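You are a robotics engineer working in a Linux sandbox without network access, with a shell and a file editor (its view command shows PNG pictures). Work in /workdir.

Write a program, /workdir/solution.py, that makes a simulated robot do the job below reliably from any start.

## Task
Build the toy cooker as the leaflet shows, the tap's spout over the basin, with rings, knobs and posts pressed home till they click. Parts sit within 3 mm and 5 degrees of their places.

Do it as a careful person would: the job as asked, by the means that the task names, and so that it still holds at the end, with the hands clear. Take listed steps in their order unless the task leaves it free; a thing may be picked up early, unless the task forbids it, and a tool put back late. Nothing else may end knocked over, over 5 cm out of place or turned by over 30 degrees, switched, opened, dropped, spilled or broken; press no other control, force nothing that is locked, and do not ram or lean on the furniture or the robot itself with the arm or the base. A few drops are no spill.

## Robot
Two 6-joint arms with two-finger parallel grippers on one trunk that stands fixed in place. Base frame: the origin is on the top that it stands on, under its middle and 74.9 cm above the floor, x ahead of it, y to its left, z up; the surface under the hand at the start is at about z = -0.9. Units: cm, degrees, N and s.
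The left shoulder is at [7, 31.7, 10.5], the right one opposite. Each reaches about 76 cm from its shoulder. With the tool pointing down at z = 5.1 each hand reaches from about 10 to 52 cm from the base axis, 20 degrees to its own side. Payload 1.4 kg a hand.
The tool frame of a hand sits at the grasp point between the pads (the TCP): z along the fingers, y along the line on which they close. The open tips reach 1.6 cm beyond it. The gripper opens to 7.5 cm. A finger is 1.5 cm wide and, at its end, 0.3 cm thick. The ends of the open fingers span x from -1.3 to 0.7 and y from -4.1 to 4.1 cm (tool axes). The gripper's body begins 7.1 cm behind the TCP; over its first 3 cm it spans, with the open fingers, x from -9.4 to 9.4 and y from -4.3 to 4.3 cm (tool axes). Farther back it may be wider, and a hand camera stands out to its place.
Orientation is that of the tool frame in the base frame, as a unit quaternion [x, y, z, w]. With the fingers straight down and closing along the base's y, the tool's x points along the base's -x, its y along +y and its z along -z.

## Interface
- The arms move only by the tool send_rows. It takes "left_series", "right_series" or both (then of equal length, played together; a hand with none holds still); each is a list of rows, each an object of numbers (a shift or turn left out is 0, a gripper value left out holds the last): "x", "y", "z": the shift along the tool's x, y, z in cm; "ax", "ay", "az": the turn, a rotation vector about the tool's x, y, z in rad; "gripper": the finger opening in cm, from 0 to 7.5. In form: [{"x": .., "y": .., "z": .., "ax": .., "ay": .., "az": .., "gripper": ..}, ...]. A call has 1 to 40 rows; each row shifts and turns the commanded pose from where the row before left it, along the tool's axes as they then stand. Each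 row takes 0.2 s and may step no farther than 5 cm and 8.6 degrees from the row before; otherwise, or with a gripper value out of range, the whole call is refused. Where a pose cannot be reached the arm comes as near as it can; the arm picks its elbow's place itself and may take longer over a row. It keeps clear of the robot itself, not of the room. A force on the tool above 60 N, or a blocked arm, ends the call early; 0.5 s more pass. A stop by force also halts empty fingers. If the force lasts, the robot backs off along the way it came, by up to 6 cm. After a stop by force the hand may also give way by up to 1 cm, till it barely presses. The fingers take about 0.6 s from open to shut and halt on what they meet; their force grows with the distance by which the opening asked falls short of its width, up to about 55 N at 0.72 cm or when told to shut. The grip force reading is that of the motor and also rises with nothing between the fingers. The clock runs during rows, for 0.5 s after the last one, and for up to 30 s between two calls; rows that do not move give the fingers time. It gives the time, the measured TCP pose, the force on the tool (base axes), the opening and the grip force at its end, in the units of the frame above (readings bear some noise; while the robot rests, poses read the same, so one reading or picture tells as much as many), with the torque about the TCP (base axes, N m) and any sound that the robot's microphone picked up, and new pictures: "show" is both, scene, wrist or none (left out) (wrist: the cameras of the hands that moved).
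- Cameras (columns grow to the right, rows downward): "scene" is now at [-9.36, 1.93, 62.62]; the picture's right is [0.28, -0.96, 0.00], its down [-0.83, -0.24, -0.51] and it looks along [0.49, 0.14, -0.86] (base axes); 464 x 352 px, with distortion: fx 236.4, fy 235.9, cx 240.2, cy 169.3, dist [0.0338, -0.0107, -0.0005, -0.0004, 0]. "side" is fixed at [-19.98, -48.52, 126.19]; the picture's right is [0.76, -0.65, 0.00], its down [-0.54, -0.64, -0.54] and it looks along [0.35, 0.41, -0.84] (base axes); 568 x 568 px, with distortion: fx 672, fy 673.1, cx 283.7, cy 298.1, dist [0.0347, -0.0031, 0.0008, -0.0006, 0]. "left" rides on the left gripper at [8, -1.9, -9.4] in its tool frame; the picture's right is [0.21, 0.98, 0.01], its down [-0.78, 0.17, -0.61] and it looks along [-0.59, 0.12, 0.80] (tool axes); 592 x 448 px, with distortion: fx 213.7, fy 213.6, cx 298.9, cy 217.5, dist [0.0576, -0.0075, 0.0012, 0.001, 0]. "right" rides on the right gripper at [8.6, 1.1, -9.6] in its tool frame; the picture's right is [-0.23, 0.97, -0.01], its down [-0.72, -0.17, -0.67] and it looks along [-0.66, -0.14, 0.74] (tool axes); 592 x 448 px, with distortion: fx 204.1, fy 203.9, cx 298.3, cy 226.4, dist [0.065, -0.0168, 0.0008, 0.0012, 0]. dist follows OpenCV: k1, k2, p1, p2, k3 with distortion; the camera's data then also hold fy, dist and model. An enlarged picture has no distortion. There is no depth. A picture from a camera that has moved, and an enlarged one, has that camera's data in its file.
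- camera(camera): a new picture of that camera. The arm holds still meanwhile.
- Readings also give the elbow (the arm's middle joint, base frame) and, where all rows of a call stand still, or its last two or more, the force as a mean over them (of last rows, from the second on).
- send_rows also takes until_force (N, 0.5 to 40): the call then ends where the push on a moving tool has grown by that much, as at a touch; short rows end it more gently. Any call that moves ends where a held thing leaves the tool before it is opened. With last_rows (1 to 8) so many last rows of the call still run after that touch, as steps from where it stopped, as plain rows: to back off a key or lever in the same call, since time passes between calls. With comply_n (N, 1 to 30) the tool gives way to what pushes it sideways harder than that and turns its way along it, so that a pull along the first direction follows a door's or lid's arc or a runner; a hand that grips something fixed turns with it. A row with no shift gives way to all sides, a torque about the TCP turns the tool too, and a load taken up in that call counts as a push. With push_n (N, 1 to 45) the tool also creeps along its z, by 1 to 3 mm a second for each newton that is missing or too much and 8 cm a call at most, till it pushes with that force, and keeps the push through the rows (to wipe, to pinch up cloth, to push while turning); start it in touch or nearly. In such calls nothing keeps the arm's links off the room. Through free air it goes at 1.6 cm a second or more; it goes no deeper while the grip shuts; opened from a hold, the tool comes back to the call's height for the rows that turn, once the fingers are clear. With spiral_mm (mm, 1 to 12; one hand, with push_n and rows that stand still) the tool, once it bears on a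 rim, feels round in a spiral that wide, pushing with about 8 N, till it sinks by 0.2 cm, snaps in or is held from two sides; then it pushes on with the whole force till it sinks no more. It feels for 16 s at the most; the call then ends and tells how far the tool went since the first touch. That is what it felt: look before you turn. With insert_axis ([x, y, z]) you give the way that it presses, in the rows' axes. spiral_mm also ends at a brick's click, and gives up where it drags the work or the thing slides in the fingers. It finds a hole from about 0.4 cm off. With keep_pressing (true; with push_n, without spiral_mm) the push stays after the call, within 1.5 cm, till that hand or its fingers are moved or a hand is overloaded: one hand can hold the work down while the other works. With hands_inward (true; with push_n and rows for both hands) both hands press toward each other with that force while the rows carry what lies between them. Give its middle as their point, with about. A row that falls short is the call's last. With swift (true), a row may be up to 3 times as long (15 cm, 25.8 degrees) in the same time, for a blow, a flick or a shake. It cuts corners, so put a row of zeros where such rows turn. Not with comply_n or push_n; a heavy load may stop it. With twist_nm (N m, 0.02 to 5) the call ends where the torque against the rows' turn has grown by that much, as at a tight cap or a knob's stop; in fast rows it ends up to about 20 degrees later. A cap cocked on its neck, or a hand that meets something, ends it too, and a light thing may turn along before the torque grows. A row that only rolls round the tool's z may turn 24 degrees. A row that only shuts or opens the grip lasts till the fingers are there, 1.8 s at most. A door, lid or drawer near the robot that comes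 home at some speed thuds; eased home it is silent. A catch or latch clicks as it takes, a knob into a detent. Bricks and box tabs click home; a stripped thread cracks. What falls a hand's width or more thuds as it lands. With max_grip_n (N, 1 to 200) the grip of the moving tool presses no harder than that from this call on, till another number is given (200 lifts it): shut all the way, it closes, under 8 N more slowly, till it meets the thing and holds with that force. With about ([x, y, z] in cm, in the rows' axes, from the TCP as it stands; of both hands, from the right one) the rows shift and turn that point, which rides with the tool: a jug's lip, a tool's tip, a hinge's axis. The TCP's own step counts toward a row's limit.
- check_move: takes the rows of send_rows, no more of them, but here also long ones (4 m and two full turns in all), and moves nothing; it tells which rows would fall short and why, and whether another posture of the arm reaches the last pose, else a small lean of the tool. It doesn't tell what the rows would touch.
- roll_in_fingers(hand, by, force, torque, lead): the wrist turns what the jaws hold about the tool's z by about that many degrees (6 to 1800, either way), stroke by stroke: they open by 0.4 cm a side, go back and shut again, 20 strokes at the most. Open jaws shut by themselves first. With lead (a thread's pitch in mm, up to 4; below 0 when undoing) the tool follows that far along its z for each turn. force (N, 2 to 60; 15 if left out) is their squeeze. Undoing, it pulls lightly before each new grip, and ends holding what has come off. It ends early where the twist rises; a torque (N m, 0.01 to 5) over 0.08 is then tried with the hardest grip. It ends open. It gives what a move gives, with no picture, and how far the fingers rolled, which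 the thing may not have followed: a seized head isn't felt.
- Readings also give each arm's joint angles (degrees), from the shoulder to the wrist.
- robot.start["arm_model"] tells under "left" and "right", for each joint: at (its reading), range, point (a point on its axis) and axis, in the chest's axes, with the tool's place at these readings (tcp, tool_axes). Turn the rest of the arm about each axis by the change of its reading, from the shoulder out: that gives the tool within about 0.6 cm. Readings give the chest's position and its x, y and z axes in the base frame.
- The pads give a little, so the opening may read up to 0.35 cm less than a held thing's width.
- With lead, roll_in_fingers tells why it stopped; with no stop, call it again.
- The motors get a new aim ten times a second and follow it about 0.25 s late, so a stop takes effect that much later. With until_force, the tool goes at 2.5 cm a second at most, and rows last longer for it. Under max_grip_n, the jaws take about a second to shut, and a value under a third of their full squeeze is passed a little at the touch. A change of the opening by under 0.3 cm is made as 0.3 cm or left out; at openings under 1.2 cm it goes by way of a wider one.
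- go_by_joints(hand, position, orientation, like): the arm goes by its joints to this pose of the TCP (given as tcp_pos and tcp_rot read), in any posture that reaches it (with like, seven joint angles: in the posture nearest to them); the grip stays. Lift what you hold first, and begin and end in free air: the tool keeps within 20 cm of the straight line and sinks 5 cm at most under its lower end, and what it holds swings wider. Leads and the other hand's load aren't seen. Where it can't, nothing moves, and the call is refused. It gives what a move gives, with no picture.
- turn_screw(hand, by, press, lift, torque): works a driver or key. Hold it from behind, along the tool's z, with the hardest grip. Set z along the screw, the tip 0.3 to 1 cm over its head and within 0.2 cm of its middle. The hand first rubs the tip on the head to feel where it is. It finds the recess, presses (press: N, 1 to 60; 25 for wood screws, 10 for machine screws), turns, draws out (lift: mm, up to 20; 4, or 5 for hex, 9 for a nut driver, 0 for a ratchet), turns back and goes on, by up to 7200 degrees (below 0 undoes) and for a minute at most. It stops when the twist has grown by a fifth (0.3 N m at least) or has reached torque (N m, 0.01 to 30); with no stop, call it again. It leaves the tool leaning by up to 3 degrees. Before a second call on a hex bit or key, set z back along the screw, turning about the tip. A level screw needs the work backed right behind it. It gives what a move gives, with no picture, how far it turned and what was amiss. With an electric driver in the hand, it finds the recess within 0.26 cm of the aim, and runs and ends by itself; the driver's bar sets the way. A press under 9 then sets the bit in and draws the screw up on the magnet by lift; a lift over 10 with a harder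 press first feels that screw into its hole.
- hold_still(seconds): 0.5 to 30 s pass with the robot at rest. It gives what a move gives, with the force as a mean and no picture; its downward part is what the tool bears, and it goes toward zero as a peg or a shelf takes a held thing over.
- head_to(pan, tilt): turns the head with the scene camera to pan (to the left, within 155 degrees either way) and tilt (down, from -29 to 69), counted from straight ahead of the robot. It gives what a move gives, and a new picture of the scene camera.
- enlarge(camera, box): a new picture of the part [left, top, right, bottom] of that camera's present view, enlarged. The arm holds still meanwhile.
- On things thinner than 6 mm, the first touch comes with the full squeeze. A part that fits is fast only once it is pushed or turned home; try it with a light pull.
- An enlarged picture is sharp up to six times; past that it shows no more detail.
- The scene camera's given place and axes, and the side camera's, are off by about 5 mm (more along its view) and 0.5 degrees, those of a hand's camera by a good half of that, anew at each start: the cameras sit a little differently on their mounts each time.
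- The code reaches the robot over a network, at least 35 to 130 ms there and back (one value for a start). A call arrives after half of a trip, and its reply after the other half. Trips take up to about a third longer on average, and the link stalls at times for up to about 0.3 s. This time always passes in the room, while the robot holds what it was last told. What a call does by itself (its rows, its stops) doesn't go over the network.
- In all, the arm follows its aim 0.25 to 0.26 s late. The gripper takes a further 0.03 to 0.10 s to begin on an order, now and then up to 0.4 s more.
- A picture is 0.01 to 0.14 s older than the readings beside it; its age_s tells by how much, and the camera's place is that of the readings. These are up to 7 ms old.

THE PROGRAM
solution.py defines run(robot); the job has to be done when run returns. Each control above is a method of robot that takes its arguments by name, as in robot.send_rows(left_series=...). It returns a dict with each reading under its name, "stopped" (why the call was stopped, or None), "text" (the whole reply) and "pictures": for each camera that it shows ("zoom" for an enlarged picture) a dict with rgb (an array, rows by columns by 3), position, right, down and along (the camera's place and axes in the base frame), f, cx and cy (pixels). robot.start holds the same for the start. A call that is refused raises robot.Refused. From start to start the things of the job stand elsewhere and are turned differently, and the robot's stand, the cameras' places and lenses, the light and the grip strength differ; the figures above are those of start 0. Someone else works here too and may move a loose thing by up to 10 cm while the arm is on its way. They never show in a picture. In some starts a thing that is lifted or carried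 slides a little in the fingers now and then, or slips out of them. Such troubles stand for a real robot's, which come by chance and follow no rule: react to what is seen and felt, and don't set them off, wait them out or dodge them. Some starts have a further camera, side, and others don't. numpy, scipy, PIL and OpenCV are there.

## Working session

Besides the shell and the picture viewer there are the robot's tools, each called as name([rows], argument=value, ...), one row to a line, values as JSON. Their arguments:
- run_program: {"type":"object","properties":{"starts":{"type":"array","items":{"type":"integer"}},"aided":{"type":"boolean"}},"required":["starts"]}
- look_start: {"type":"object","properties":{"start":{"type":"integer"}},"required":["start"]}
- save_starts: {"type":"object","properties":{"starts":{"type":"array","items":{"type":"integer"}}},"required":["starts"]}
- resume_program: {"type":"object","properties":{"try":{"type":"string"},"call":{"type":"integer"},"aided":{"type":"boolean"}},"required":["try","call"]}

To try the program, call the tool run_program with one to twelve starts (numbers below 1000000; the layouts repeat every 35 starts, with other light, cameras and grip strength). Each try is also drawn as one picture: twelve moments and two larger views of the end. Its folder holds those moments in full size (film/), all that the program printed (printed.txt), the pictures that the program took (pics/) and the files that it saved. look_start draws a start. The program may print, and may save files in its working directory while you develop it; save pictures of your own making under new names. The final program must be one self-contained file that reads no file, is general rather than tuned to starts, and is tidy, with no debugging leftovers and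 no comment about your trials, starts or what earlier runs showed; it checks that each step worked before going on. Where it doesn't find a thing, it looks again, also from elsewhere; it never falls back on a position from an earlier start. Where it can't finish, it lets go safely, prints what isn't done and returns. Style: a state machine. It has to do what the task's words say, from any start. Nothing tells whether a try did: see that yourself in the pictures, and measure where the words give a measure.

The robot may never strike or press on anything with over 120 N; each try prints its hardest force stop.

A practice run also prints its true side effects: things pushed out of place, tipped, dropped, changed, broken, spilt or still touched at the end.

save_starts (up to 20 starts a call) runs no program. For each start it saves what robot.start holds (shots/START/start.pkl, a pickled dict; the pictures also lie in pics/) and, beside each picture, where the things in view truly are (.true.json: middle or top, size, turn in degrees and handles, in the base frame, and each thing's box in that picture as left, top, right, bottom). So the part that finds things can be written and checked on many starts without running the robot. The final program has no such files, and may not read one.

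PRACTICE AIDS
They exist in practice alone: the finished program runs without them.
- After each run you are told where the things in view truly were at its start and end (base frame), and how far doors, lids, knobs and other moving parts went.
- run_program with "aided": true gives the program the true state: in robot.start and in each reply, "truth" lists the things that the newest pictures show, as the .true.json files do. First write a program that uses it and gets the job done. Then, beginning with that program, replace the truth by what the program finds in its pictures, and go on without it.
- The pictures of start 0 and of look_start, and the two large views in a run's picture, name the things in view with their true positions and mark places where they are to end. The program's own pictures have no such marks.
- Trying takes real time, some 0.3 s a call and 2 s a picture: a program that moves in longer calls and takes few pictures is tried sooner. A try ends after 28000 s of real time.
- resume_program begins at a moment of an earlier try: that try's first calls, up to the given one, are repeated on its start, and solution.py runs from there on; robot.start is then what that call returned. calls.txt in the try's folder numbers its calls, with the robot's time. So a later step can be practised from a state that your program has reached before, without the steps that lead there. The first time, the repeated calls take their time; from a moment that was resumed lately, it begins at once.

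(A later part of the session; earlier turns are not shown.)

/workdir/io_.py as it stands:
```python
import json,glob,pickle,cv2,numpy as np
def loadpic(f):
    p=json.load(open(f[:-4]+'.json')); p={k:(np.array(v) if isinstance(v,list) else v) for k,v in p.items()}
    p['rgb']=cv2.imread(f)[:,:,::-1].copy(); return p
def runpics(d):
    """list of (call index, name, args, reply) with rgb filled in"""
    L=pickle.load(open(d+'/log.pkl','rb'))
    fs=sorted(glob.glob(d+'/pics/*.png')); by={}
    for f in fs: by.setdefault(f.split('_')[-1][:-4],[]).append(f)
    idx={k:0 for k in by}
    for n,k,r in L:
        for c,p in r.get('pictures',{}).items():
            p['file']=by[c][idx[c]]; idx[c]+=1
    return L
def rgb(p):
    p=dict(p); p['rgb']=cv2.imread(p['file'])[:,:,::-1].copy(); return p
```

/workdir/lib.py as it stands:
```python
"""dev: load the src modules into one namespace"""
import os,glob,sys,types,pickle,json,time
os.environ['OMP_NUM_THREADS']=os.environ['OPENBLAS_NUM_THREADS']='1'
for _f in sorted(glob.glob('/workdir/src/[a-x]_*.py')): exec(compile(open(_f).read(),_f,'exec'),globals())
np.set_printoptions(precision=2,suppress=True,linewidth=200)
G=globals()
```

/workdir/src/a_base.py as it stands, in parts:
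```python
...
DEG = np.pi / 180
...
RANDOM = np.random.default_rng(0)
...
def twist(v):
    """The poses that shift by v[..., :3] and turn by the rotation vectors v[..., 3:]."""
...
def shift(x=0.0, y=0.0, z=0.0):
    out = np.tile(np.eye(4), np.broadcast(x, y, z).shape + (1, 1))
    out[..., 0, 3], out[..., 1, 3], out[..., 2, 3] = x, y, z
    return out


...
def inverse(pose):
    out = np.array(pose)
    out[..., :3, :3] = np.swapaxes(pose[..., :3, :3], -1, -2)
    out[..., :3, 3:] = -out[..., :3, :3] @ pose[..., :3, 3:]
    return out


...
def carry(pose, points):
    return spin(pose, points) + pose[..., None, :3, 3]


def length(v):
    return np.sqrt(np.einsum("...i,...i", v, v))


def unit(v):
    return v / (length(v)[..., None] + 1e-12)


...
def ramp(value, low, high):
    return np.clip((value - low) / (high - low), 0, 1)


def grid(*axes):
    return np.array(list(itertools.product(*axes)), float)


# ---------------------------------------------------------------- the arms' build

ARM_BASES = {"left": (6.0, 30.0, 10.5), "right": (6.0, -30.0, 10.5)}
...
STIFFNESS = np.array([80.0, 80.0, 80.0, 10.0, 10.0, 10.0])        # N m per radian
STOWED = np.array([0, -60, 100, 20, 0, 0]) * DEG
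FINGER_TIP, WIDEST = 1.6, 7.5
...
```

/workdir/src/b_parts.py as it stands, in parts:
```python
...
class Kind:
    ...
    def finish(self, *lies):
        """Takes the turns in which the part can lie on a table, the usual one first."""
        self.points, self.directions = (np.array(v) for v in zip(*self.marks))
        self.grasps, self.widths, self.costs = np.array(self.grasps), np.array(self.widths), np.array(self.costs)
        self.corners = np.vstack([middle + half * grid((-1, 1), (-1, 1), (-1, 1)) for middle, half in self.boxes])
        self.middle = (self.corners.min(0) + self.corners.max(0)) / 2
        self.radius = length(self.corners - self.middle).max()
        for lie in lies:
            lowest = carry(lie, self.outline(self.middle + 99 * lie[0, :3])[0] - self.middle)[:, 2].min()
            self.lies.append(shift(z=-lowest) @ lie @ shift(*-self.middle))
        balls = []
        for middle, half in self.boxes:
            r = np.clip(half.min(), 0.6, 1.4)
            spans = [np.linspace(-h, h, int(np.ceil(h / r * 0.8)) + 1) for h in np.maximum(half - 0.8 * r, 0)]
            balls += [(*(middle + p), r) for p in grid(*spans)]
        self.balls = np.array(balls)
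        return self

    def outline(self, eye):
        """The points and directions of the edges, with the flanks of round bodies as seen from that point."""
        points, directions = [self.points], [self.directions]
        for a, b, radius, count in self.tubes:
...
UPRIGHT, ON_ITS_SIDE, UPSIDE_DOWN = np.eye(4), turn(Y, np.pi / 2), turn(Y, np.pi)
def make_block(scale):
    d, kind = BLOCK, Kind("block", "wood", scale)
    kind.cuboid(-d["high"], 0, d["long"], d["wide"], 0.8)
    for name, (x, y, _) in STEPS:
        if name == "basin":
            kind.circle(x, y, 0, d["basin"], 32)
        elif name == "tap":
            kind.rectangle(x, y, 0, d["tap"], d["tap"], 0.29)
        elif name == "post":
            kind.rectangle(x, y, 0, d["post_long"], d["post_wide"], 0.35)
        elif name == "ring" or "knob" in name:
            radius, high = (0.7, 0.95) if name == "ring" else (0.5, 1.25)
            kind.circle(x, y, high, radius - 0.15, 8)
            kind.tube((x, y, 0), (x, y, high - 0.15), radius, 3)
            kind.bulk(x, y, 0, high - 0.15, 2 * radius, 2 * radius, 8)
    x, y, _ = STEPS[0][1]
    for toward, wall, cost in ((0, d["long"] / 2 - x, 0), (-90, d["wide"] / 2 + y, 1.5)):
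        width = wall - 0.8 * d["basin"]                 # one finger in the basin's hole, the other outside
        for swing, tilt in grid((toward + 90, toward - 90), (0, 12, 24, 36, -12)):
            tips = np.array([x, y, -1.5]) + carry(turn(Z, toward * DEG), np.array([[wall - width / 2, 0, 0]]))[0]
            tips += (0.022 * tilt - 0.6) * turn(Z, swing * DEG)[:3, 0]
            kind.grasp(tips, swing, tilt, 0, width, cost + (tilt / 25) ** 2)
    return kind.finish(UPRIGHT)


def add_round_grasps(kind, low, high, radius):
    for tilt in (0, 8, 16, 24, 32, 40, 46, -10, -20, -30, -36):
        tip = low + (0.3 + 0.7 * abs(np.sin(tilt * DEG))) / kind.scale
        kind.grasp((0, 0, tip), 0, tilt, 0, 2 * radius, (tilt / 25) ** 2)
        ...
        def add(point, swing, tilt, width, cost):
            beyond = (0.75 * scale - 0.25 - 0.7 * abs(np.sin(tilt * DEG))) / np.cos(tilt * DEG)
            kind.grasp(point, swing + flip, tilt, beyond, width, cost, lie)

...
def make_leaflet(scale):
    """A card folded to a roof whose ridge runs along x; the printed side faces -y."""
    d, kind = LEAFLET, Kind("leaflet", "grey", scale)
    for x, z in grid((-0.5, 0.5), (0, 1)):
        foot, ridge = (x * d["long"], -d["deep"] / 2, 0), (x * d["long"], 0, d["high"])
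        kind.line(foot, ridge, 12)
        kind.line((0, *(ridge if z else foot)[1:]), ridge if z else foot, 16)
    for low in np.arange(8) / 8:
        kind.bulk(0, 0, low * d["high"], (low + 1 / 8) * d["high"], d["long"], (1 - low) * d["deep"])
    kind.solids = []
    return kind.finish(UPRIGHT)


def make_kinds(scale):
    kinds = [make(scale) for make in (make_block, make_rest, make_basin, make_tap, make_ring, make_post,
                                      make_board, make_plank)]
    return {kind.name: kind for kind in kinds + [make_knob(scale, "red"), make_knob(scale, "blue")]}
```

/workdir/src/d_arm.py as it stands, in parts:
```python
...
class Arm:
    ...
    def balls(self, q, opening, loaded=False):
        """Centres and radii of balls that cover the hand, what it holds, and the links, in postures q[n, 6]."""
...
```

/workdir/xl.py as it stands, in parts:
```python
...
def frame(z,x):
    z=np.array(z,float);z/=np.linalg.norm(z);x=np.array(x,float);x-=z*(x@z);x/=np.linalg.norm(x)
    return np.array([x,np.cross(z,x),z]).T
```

View /workdir/v/m2.png

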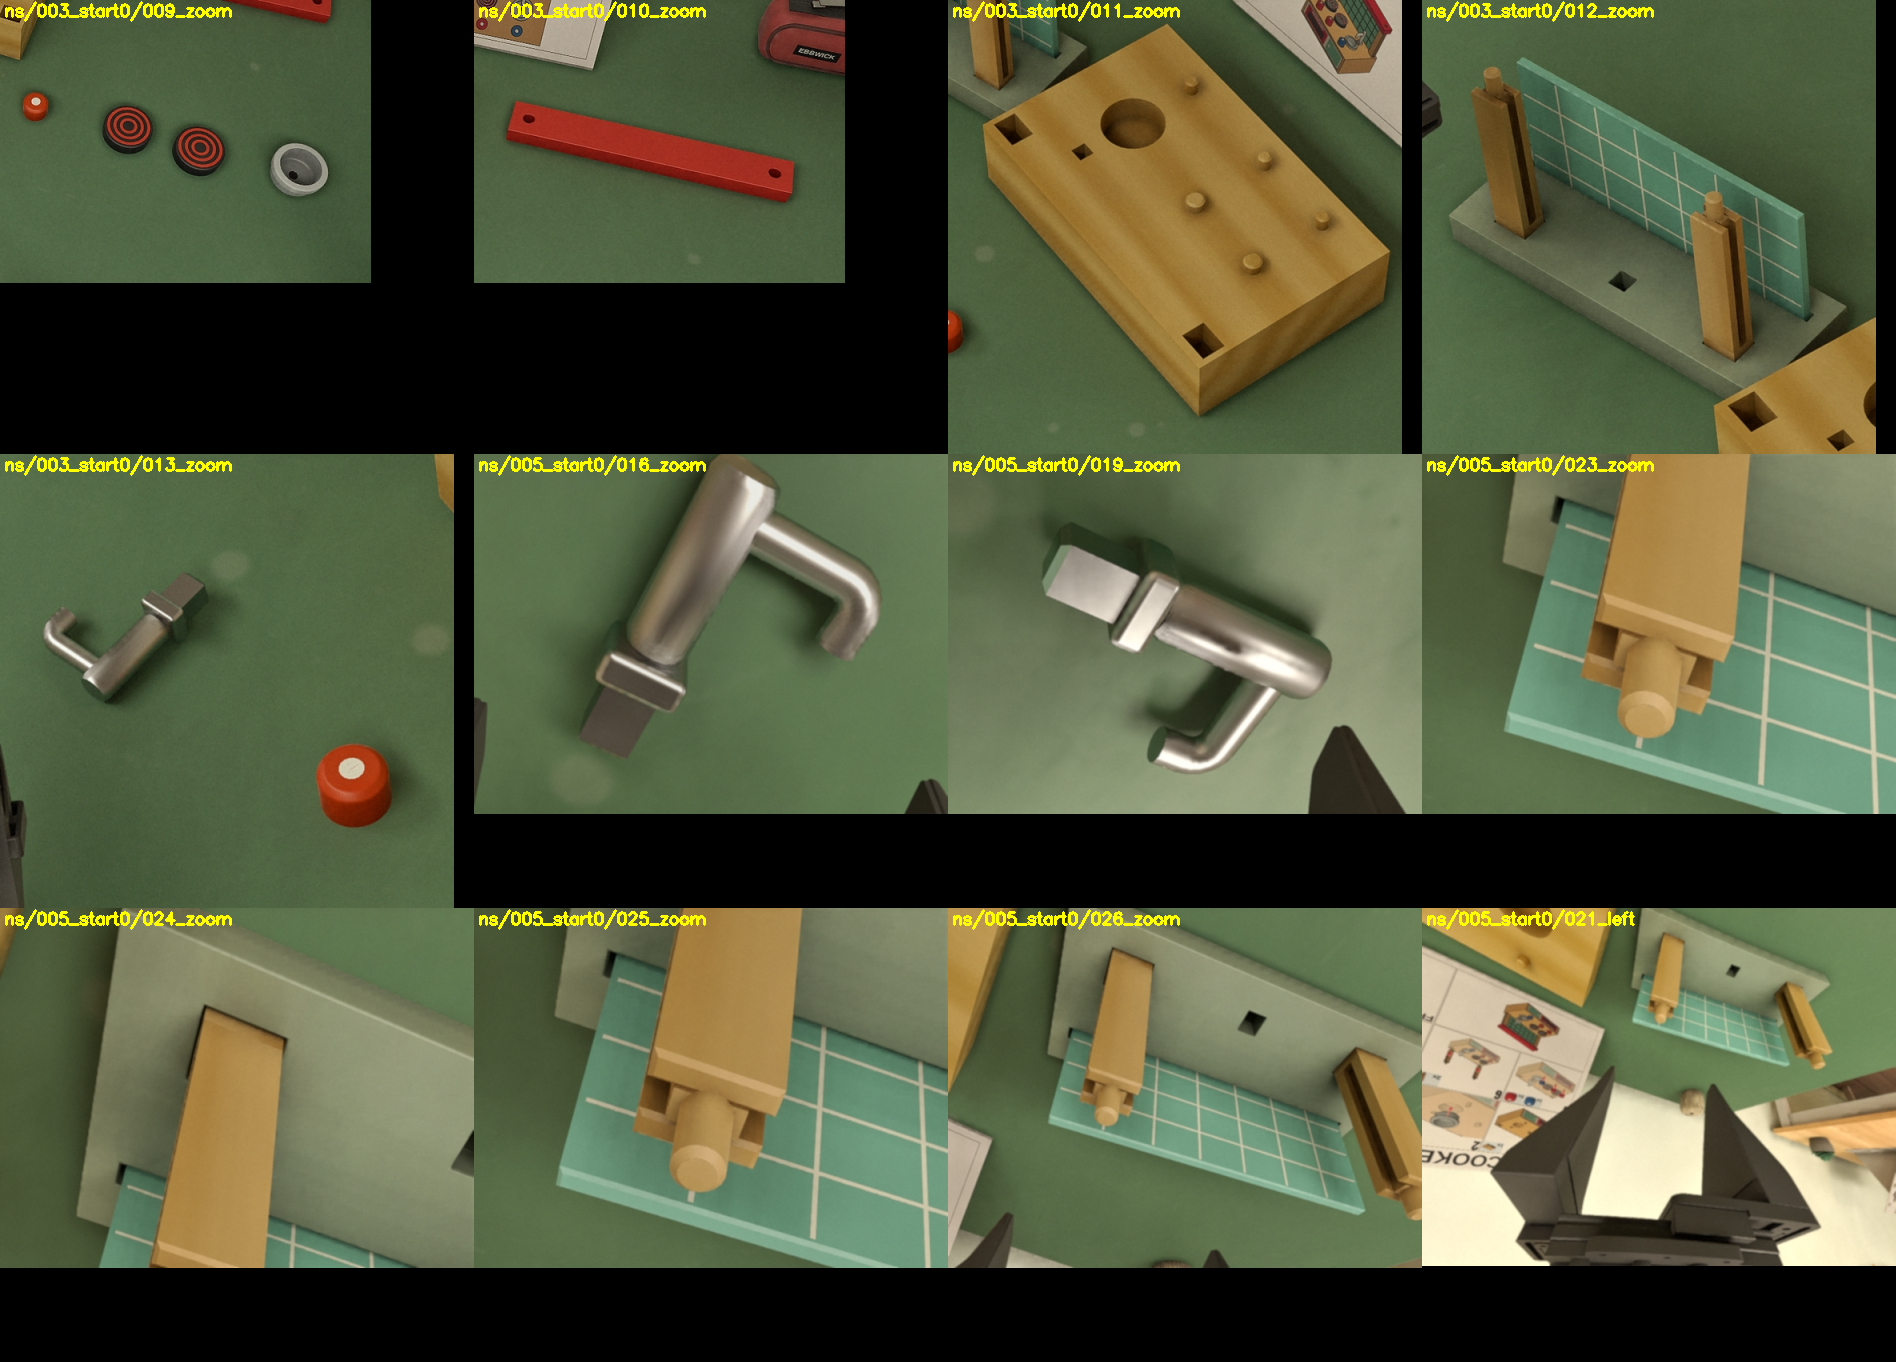

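```bash
cd /workdir && cat > t1.py <<'E'
from lib import *
from io_ import *
s=pickle.load(open('shots/0/start.pkl','rb'))
print({k:v for k,v in s.items() if k not in('pictures','text','arm_model','truth')})
print({k:(v if k!='rgb' else v.shape) for k,v in s['pictures']['left'].items()})
for d,wide,zs in (('runs/005_start0','021_left',['023','024','026']),('runs/005_start0','015_left',['016']),('runs/003_start0','005_scene',['009','011','012','013'])):
  W=loadpic(f'{d}/pics/{wide}.png')
  for z in zs:
    Zp=loadpic(f'{d}/pics/{z}_zoom.png')
    if z in('023','011'): print({k:(v if k!='rgb' else v.shape) for k,v in Zp.items()})
    R=lambda p:np.array([p['right'],p['down'],p['along']])
    h,w=Zp['rgb'].shape[:2]; k=Zp['f']/W['f']
    zg=cv2.GaussianBlur(Zp['rgb'].astype(np.float32),(0,0),0.7*k)
    uu,vv=np.meshgrid(np.arange(20,w-20,2.),np.arange(20,h-20,2.))
    ray=np.stack([(uu-Zp['cx'])/Zp['f'],(vv-Zp['cy'])/Zp.get('fy',Zp['f']),1+0*uu],-1)@R(Zp)@R(W).T
    u=cv2.projectPoints(ray.reshape(-1,3),np.zeros(3),np.zeros(3),np.array([[W['f'],0,W['cx']],[0,W['fy'],W['cy']],[0,0,1]]),W['dist'].astype(float))[0].reshape(uu.shape+(2,)).astype(np.float32)
    a=zg[vv.astype(int),uu.astype(int)]; wf=W['rgb'].astype(np.float32)
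    def res(p):
        b=cv2.remap(wf,u[...,0]+np.float32(p[0]),u[...,1]+np.float32(p[1]),cv2.INTER_CUBIC); return (a-b*p[2]-p[3]).ravel()
    r=least_squares(res,[0.1,0.1,1,1],diff_step=[.7,.7,.01,.1]); print(z,'zoom',round(k,2),(h,w),r.x,np.sqrt(2*r.cost/a.size),abs(R(Zp)-R(W)).max())
E
python3 t1.py; cat calib5.py | head -60
```

```text
{'stopped': None, 'time': 0.0, 'left_tcp_pos': [20.95, 61.88, 11.22], 'left_tcp_rot': [-0.003, 1.0, 0.008, 0.0], 'left_contact_force': [0.4, -0.7, -0.4], 'left_moment': [-0.01, -0.01, -0.01], 'left_grip_width': 7.5, 'left_finger_force': 0.1, 'left_joint angles': [-58.6, 21.8, 0.0, 81.5, 76.0, 90.4, -58.3], 'left_elbow': [12.09, 40.09, 34.99], 'right_tcp_pos': [39.51, -29.64, 11.89], 'right_tcp_rot': [0.0, 1.0, 0.002, -0.023], 'right_contact_force': [0.4, 0.8, 0.4], 'right_moment': [0.03, -0.01, -0.01], 'right_grip_width': 7.5, 'right_finger_force': 0.1, 'right_joint angles': [0.4, 26.6, 0.0, 73.6, 82.4, 89.8, 0.5], 'right_elbow': [19.8, -29.9, 34.09], 'chest position': [-0.01, -0.0, 10.51], 'chest axes': [[1.0, 0.0, 0.0], [0.0, 1.0, 0.0], [0.0, 0.0, 1.0]], 'head pan, tilt': [16.2, 59.4]}
{'position': array([13.01, 59.68, 20.64]), 'right': array([-0.21,  0.98,  0.01]), 'down': array([0.78, 0.17, 0.61]), 'along': array([ 0.59,  0.14, -0.79]), 'f': 213.7, 'cx': 298.9, 'cy': 217.5, 'fy': 213.6, 'dist': array([ 0.06, -0.01,  0.  ,  0.  ,  0.  ]), 'model': 'radial', 'age_s': 0.043, 'rgb': (448, 592, 3)}
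{'position': array([30.87, 39.59, 25.09]), 'right': array([-0.51,  0.86, -0.1 ]), 'down': array([0.36, 0.32, 0.88]), 'along': array([ 0.78,  0.41, -0.47]), 'f': 1080.2, 'cx': 285.6, 'cy': 724.5, 'age_s': 0.045, 'rgb': (450, 592, 3)}
023 zoom 5.05 (450, 592) [-0.4  -0.2   0.88  6.92] 4.477957316411864 0.00030000000000002247
024 zoom 4.08 (450, 592) [-0.51 -0.19  0.88  8.58] 3.871764703299647 0.000500000000000056
026 zoom 2.07 (450, 592) [-0.38 -0.04  0.9   3.27] 3.5361244452064424 0.0007000000000000339
016 zoom 4.54 (450, 592) [-0.35 -0.21  0.91  6.72] 5.663403188852763 0.00029999999999996696
009 zoom 3.6 (354, 464) [-0.28 -0.31  0.77  3.55] 4.618635046081488 9.999999999998899e-05
{'position': array([-19.98, -48.52, 126.19]), 'right': array([ 0.76, -0.65,  0.  ]), 'down': array([-0.54, -0.64, -0.54]), 'along': array([ 0.35,  0.41, -0.84]), 'f': 2727.4, 'cx': 298.9, 'cy': 498.9, 'age_s': 0.083, 'rgb': (568, 568, 3)}
011 zoom 11.54 (568, 568) [26.04 -2.54  0.76 19.5 ] 32.68693276510046 0.48369999999999996
012 zoom 14.7 (568, 568) [ 1.69  4.65  0.05 71.74] 21.996966160471047 0.48369999999999996
013 zoom 21.58 (568, 568) [-0.78 -4.38  0.04 73.62] 17.478261003186613 0.48369999999999996
from calib1 import *
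from scipy.optimize import least_squares
np.set_printoptions(precision=2,suppress=True,linewidth=200)
good,g=pickle.load(open('cal4.pkl','rb'))
def gtorque(h,q):
    def U(q):
        M,(b,s,e,w4,w)=fk(h,q,True); return 9.81*(1.2*(s[2]+e[2])/2+1.0*(e[2]+w4[2])/2+.45*w4[2]+.4*w[2]+.9*(w+M[:3,2]*7)[2])/100
    return np.array([(U(q+d*1e-4)-U(q))/1e-4 for d in np.eye(6)])
for mode in (0,1,2):
  print('mode',mode)
  for s in (2,3,5,12,22,25):
    O=[o for o in good if o['s']==s]
    for o in O:
        o['q6']=ik(o['h'],pose(o['r'],o['h'])); o['g']=gtorque(o['h'],o['q6']); o['dir']=np.sign(o['q6']-ik(o['h'],pose(o['prev'],o['h'])) ) if 'left_tcp_pos' in o['prev'] else np.zeros(6)
    def res(x,raw=False):
        B=T(Rz(x[3]),O[0]['B'][:3,3]+x[:3]-[0,0,.7])@T(O[0]['B'][:3,:3]*(1+x[4])); out=[]
        sc=np.linalg.norm(B[:3,0])
        for o in O:
            y=x[5:17] if o['h']=='left' else x[17:29]
            q=o['q6']+y[:6]
            if mode>=1: q=q-x[29:35]*o['g']
            if mode>=2: q=q+x[35:41]*o['dir']
            tool=fk(o['h'],q); M=o['M'].copy(); M[:3]*=1+x[4]
            t2=B@np.linalg.inv(M)@inv(o['tool']@twist(y[6:])); E=inv(tool)@t2
            out.append(np.r_[t2[:3,3]-tool[:3,3],np.degrees(Rot.from_matrix(t2[:3,:3]@tool[:3,:3].T).as_rotvec())])
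        if raw: return np.array(out)
        return np.r_[(np.array(out)/[.05,.05,.05,.15,.15,.15]).ravel(),x[:5]/[.04,.04,.04,.005,.001],x[5:29]/np.tile([.06]*6+[.25]*3+[.005]*3,2),x[29:35]/.03,x[35:]/.01]
    f=least_squares(res,np.zeros(41),loss='soft_l1'); x=f.x; r=res(x,True)
    print(s,'rms',np.sqrt((r**2).mean(0)),'med',np.median(abs(r),0),'L',np.degrees(x[5:11]).round(1),x[11:14],'R',np.degrees(x[17:23]).round(1),x[23:26])
    if mode: print('    comp deg/Nm',np.degrees(x[29:35]),'backl',np.degrees(x[35:]))
```

```bash
cd /workdir
cat > src/c_vision.py <<'E'


# ---------------------------------------------------------------- pictures

class Lens:
    def __init__(self, data):
        self.focal = np.array([data["f"], data.get("fy", data["f"])])
        self.centre = np.array([data["cx"], data["cy"]]) - 0.5
        self.warp = np.array(data.get("dist", np.zeros(5)), float)
        self.size = np.array(data["rgb"].shape[1::-1])

    def project(self, points):
        """The pixels of points that are given in the camera's frame."""
        u = points[..., :2] / np.maximum(points[..., 2:], 0.3)
        if self.warp.any():
            k1, k2, p1, p2 = self.warp[:4]
            r2 = np.minimum(u[..., :1] ** 2 + u[..., 1:] ** 2, 3.5)
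            u = u * (1 + r2 * (k1 + r2 * k2) + 2 * np.clip(u @ [[p2], [p1]], -0.01, 0.01)) + r2 * (p2, p1)
        return u * self.focal + self.centre

    def holds(self, pixels, border=3):
        return ((pixels > border) & (pixels < self.size - 1 - border)).all(-1)


def given_pose(data):
    u, _, v = np.linalg.svd(np.array([data["right"], data["down"], data["along"]]).T)
    pose = shift(*data["position"])
    pose[:3, :3] = u @ v
    return pose


def hidden(points, eye, solids, slack=0.04):
    """Which points lie behind one of the convex solids."""
    out = np.zeros(len(points), bool)
    for planes in solids:
        height = points @ planes[:, :3].T + planes[:, 3] + slack
        climb = (eye - points) @ planes[:, :3].T + 1e-9
        share = -height / climb
        out |= np.where(climb < 0, share, 0).max(1).clip(0) < np.where(climb > 0, share, 1).min(1).clip(None, 1)
    return out


def lookup(image, pixels):
    """The values at the nearest pixels; zero beyond the border."""
    columns, rows = np.moveaxis((pixels + 1.5).clip(0, np.add(image.shape[:-3:-1], -1)).astype(int), -1, 0)
    return image[..., rows, columns]


class Picture(Lens):
    """One picture; pose is that of its camera as far as it is known, and the robot's bulk is in the camera's frame."""

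    def __init__(self, data, pose, hulls, balls):
        super().__init__(data)
        self.rgb, self.pose, self.hulls, self.balls = data["rgb"], pose, hulls, balls
        self.solids = [ConvexHull(hull).equations for hull in hulls]
        self.maps = {}

    def pixels(self, points):
        return self.project(carry(inverse(self.pose), points))

    def behind_robot(self, points):
        """Which points, given in the camera's frame, the robot hides."""
        rays = unit(points)
        along = (rays @ self.balls[:, :3].T).clip(0, length(points)[:, None])
        miss = length(rays[:, None] * along[..., None] - self.balls[:, :3]) - self.balls[:, 3]
        return (miss < 0).any(1) | hidden(points, np.zeros(3), self.solids)

    def covered(self, things, grow=0.0):
        """Which pixels show the robot or one of the things."""
        out, view = np.zeros(self.size[::-1], np.uint8), inverse(self.pose)
        shapes = self.hulls + [carry(view @ thing.pose, middle + (half + grow) * CUBE)
                               for thing in things for middle, half in thing.kind.boxes]
        for centre, radius in zip(self.balls[:, :3], self.balls[:, 3]):
            shapes.append(centre + halo(centre) * (radius + grow))
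        for corners in shapes:
            if corners[:, 2].min() > 1:
                cv2.fillConvexPoly(out, cv2.convexHull(np.round(self.project(corners)).astype(np.int32)), 1)
        return out > 0

    def colour(self, name):
        """How much each pixel has that colour, from 0 to 1, with a blank border for lookup."""
        if "table" not in self.maps:
            red, green, blue = np.log(cv2.GaussianBlur(self.rgb, (0, 0), 0.7) + np.float32(10)).transpose(2, 0, 1)
            a, b, v = red - green, blue - green, (red + green + blue) / 3
            greens = ((a < -0.07) & (b < -0.04) & (b > -0.5) & (v > 3.8))[::3, ::3]
            usual = [np.median(np.append(m[::3, ::3][greens], [typical] * 200))
                     for m, typical in ((a, -0.22), (b, -0.22), (v, 4.7))]
            da, db, dv = a - usual[0], b - usual[1], v - usual[2]
            table = ramp(np.hypot(da, db / 1.4), 0.12, 0.07) * ramp(dv, -0.85, -0.6) * ramp(dv, 0.5, 0.35)
            pale = ramp(a, 0.24, 0.14) * ramp(b, -0.36, -0.26) * ramp(b, 0.16, 0.08)
            self.maps.update({key: np.pad(value.astype(np.float32), 1) for key, value in dict(
                table=table, red=ramp(a, 0.4, 0.7), blue=ramp(b - a, 0.25, 0.45) * ramp(b, 0.04, 0.16),
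                wood=ramp(a, 0, 0.07) * ramp(a, 0.6, 0.45) * ramp(b, -0.12, -0.22),
                striped=np.maximum(ramp(a, 0.12, 0.4), 0.8 * ramp(dv, -0.5, -0.8)),
                grey=pale * ramp(da, 0.04, 0.12) * ramp(dv, -0.6, -0.3),
                metal=pale * np.maximum(ramp(da, 0.03, 0.12), ramp(abs(dv), 0.3, 0.6)),
                teal=ramp(a, -0.08, -0.16) * ramp(dv + 2 * (db - da), 0.15, 0.4)).items()})
        return self.maps[name]

    def edges(self, level):
        """The strength of edges across eight directions in the picture halved that many times."""
        if level not in self.maps:
            image = self.rgb.astype(np.float32)
            for _ in range(level):
                image = cv2.pyrDown(image)
            image = cv2.GaussianBlur(image, (0, 0), 1.1)
            dx, dy = (cv2.Sobel(image, cv2.CV_32F, *d) / (image.mean(2, keepdims=True) + 40) for d in ((1, 0), (0, 1)))
            xx, xy, yy = ((p * q).sum(2) for p, q in ((dx, dx), (dx, dy), (dy, dy)))
            across = np.array([np.sqrt(abs(np.cos(a) ** 2 * xx + np.sin(2 * a) * xy + np.sin(a) ** 2 * yy))
                               for a in np.arange(8) * np.pi / 8], np.float32)
            sharp = np.maximum(across - np.roll(across, 4, 0), 0)
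            self.maps[level] = np.pad(sharp / (sharp + 0.3), ((0, 0), (1, 1), (1, 1)))
        return self.maps[level]

    def seek(self, pixels, normals, reach):
        """How far the next edge lies along each normal, and how clear it is, from 0 to 1."""
        if "light" not in self.maps:
            self.maps["light"] = cv2.GaussianBlur((self.rgb / np.float32(255)) ** 2.2, (0, 0), 0.7)
        steps = np.arange(-int(reach.max()) - 2, int(reach.max()) + 3)
        light = 0
        for aside in (-1.5, 0, 1.5):
            u = (pixels + aside * normals[:, ::-1] * (1, -1))[:, None] + steps[:, None] * normals[:, None]
            light = light + cv2.remap(self.maps["light"], u.astype(np.float32), None, cv2.INTER_CUBIC,
                                      borderMode=cv2.BORDER_REPLICATE).clip(0) / 3
        slope = length(light[:, 2:] - light[:, :-2])
        shade = light ** 0.45
        contrast = length(shade[:, 3:-1] - shade[:, 1:-3]) / (shade[:, 2:-2].mean(2) + 0.16)
        before, at, after = slope[:, :-2], slope[:, 1:-1], slope[:, 2:]
        near = np.exp(-(steps[2:-2] / reach[:, None]) ** 2) * (abs(steps[2:-2]) <= reach[:, None])
        merit = np.where((at >= before) & (at > after), np.minimum(contrast, 0.25) * near, 0)
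        best = np.arange(len(pixels)), merit.argmax(1)
        fine = (before - after)[best] / np.minimum(2 * (before - 2 * at + after)[best], -1e-9)
        return steps[2:-2][best[1]] + fine.clip(-0.5, 0.5), ramp(contrast[best], 0.025, 0.11) * (merit[best] > 0)


def halo(toward, count=12):
    """Unit vectors all round a line of sight."""
    first = unit(np.cross(toward, (0.13, 0.99, 0.01)))[..., None, :]
    angles = np.arange(count)[:, None] * 2 * np.pi / count
    return np.cos(angles) * first + np.sin(angles) * np.cross(unit(toward)[..., None, :], first)


def colour_match(picture, kind, seen):
    """How well the colours on and round a part suit it at the poses seen[...] in the camera's frame."""
    colours, middle = picture.colour(kind.colour), carry(seen, kind.middle[None])
    inside = lookup(colours, picture.project(carry(seen, kind.skin))).mean(-1)
    if kind.radius > 6:
        return inside
    return inside - lookup(colours, picture.project(middle + 1.1 * kind.radius * halo(middle[..., 0, :]))).mean(-1)


# ---------------------------------------------------------------- fitting outlines to pictures

class Play:
    """How things or cameras may be off together: the spreads of shifts along, and turns about, a frame's axes."""

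    def __init__(self, members, frame, shifts, degrees):
        self.members, self.frame = members, frame
        self.spreads = np.r_[np.broadcast_to(shifts, 3), np.broadcast_to(degrees, 3) * DEG]


class Fit:
    """Moves things and cameras within their plays till the things' outlines lie on the edges in the pictures."""

    def __init__(self, pictures, things, plays, others=()):
        self.pictures, self.things, self.plays = pictures, things, plays
        self.others = things + [thing for thing in others if thing not in things]
        self.start = {member: member.pose for member in pictures + things + sum((p.members for p in plays), [])}
        self.free = np.concatenate([play.spreads for play in plays]) > 0
        self.values = np.zeros(len(self.free))          # in units of the spreads
        self.knowledge, self.matches = None, {}

    def pose_of(self, member, values):
        pose = self.start[member]
        for i, play in list(enumerate(self.plays))[::-1]:
            if member in play.members:
                pose = play.frame @ twist(values[..., 6 * i:6 * i + 6] * play.spreads) @ inverse(play.frame) @ pose
        return np.broadcast_to(pose, values.shape[:-1] + (4, 4))

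    def seen(self, picture, thing, values):
        return inverse(self.pose_of(picture, values)) @ self.pose_of(thing, values)

    def adopt(self, values):
        self.values = values
        for member in self.start:
            member.pose = np.array(self.pose_of(member, values))

    def undo(self):
        self.adopt(0 * self.values)

    def sights(self, things, most):
        """For each picture and thing, the points of its outline in view and the edge's normals in the picture."""
        for picture, thing in itertools.product(self.pictures, things):
            seen = inverse(picture.pose) @ thing.pose
            points, directions = thing.kind.outline(inverse(seen)[:3, 3])
            there = carry(seen, points)
            pixels = picture.project(there)
            along = picture.project(carry(seen, points + 0.01 * directions)) - pixels
            keep = np.flatnonzero(picture.holds(pixels) & (there[:, 2] > 2)
                                  & (length(along) * there[:, 2] > 0.002 * picture.focal[0]))
            keep = keep[~picture.behind_robot(there[keep])]
            for other in self.others:
                view = inverse(other.pose) @ picture.pose
                if length(other.middle - thing.middle) < other.kind.radius + thing.kind.radius + 15:
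                    keep = keep[~hidden(carry(view, there[keep]), view[:3, 3], other.kind.solids)]
            keep = keep[::len(keep) // most + 1]
            if len(keep) > 3:
                yield picture, thing, points[keep], unit(along[keep, ::-1] * (1, -1))

    def search(self, things, rounds=8, count=400):
        """Tries poses at random, ever closer round the best ones."""
        moved = np.repeat([any(m in things + self.pictures for m in play.members) for play in self.plays], 6)
        spread, mean = np.diag(1.0 * (self.free & moved)), self.values
        for i in range(rounds):
            self.adopt(mean)
            trials = mean + RANDOM.normal(size=(count * (2 if i == 0 else 1), len(mean))) @ spread
            scores = -(trials ** 2).sum(1) / 2
            sights = list(self.sights(things, 130))
            for picture, thing, points, normals in sights:
                seen = self.seen(picture, thing, trials)
                pixels = picture.project(carry(seen, points))
                scatter = np.median(length(pixels[:40] - pixels[:40].mean(0)))
                across = np.ptp(np.median(pixels[:40], 0), axis=0).max()
                level = int(np.clip(np.log2(min(scatter / 2.5, across / 14) + 1e-3), 0, 3))
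                edges = picture.edges(level)
                ways = np.round(np.arctan2(normals[:, 1], normals[:, 0]) * 8 / np.pi).astype(int) % 8
                columns, rows = (pixels / 2 ** level + 1.5).clip(0, np.add(edges.shape[:0:-1], -1)).astype(int).T
                match = edges[ways[:, None], rows, columns].mean(0)
                match += 0.5 * colour_match(picture, thing.kind, seen)
                scores += 90 * match * min(len(points) / 40, 1) / len(sights) ** 0.5
            best = trials[np.argsort(-scores)[:count // 16]]
            weights = np.linspace(1, 0.1, len(best))
            mean = weights @ best / weights.sum()
            variances, axes = np.linalg.eigh(0.85 * np.cov(best.T) + 0.15 * spread.T @ spread)
            spread = (axes * np.sqrt(variances.clip(0))).T
        self.adopt(mean)
        return self

    def polish(self, reach=0.25, rounds=6):
        """Draws each outline to the edges that lie within reach (cm) of it."""
        nudges = np.vstack([0 * self.values, 1e-3 * np.eye(len(self.values))])
        for i in range(rounds):
            if i % 3 == 0:
                sights = list(self.sights(self.things, 400))
            rows, misses, weights, owners = [np.zeros((0, len(self.values)))], [[]], [[]], []
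            for picture, thing, points, normals in sights:
                there = carry(self.seen(picture, thing, self.values + nudges), points)
                pixels, per_cm = picture.project(there), picture.focal[0] / there[0, :, 2]
                offsets, clear = picture.seek(pixels[0], normals, np.clip(reach * 0.7 ** i * per_cm, 2, 14))
                noise = np.hypot(0.6, 0.025 * per_cm)
                rows.append(((pixels[1:] - pixels[0]) * normals).sum(-1).T * 1e3 / noise[:, None])
                misses.append(offsets / noise)
                weights.append(clear)
                owners += [thing] * len(points)
            rows, misses, weights = np.vstack(rows), np.concatenate(misses), np.concatenate(weights)
            step = 0 * self.values
            for slack in np.array([3, 2, 1.3, 1]) * max(2 * 0.7 ** i, 0.8):
                trust = weights / (1 + ((misses - rows @ step) / slack) ** 2) ** 2
                self.knowledge = 0.4 * rows.T @ (trust[:, None] * rows)
                step = np.linalg.solve(self.knowledge + np.eye(len(step)), 0.4 * rows.T @ (trust * misses) - self.values)
            self.adopt(self.values + step)
        met = weights * np.exp(-(misses - rows @ step) ** 2 / 2)
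        self.matches = {thing: met[[owner is thing for owner in owners]] for thing in self.things}
        return self

    def quality(self, thing):
        """The share of a thing's outline in view that lies on edges; small where little of it shows."""
        return self.matches[thing].sum() / (len(self.matches[thing]) + 8)

    def colour(self, thing):
        return max(colour_match(picture, thing.kind, inverse(picture.pose) @ thing.pose) for picture in self.pictures)
E
python3 - <<'E'
import re
p='/workdir/src/a_base.py'; s=open(p).read()
s=s.replace("from scipy.optimize import least_squares\n","from scipy.optimize import least_squares\nfrom scipy.spatial import ConvexHull\n")
s=s.replace("STOWED = np.array([0, -60, 100, 20, 0, 0]) * DEG","STOWED = np.array([0, -45, 110, -25, 0, 0]) * DEG")
s=s.replace("    return np.array(list(itertools.product(*axes)), float)\n","    return np.array(list(itertools.product(*axes)), float)\n\n\nCUBE = grid((-1, 1), (-1, 1), (-1, 1))\n")
open(p,'w').write(s)
p='/workdir/src/b_parts.py'; s=open(p).read()
s=s.replace("middle + half * grid((-1, 1), (-1, 1), (-1, 1))","middle + half * CUBE")
s=s.replace("""        self.balls = np.array(balls)
        return self
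""","""        self.balls = np.array(balls)
        low, high = self.corners.min(0), self.corners.max(0)
        cloud = low + (high - low) * (np.arange(1500)[:, None] * (0.8192, 0.6710, 0.5497) % 1)
        self.skin = cloud[hidden(cloud, cloud + 1e-3, self.solids, 0.08)][:60]      # points that lie within the part
        return self
""")
s=s.replace("    kind.solids = []\n    return kind.finish(UPRIGHT)\n","""    kind.finish(UPRIGHT)
    kind.skin = grid(np.linspace(-0.47, 0.47, 10), np.linspace(0.03, 0.9, 6)) @ (
        scale * np.array([[d["long"], 0, 0], [0, d["deep"] / 2, d["high"]]])) - (0, scale * d["deep"] / 2, 0)
    kind.solids = []
    return kind
""")
open(p,'w').write(s)
E
python3 -c "
from lib import *
K=make_kinds(1.0)
print({k:(len(v.points),len(v.skin),round(v.radius,1)) for k,v in K.items()}, make_leaflet(1).skin[[0,-1]])"
```

```text
{'block': (380, 60, np.float64(16.4)), 'rest': (216, 60, np.float64(13.3)), 'basin': (144, 60, np.float64(4.2)), 'tap': (118, 60, np.float64(3.9)), 'ring': (157, 60, np.float64(3.9)), 'post': (178, 60, np.float64(7.2)), 'board': (236, 60, np.float64(12.2)), 'plank': (288, 60, np.float64(13.7)), 'red knob': (68, 60, np.float64(2.2)), 'blue knob': (68, 60, np.float64(2.2))} [[-19.74  -9.36   0.79]
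 [ 19.74  -0.96  23.85]]
```

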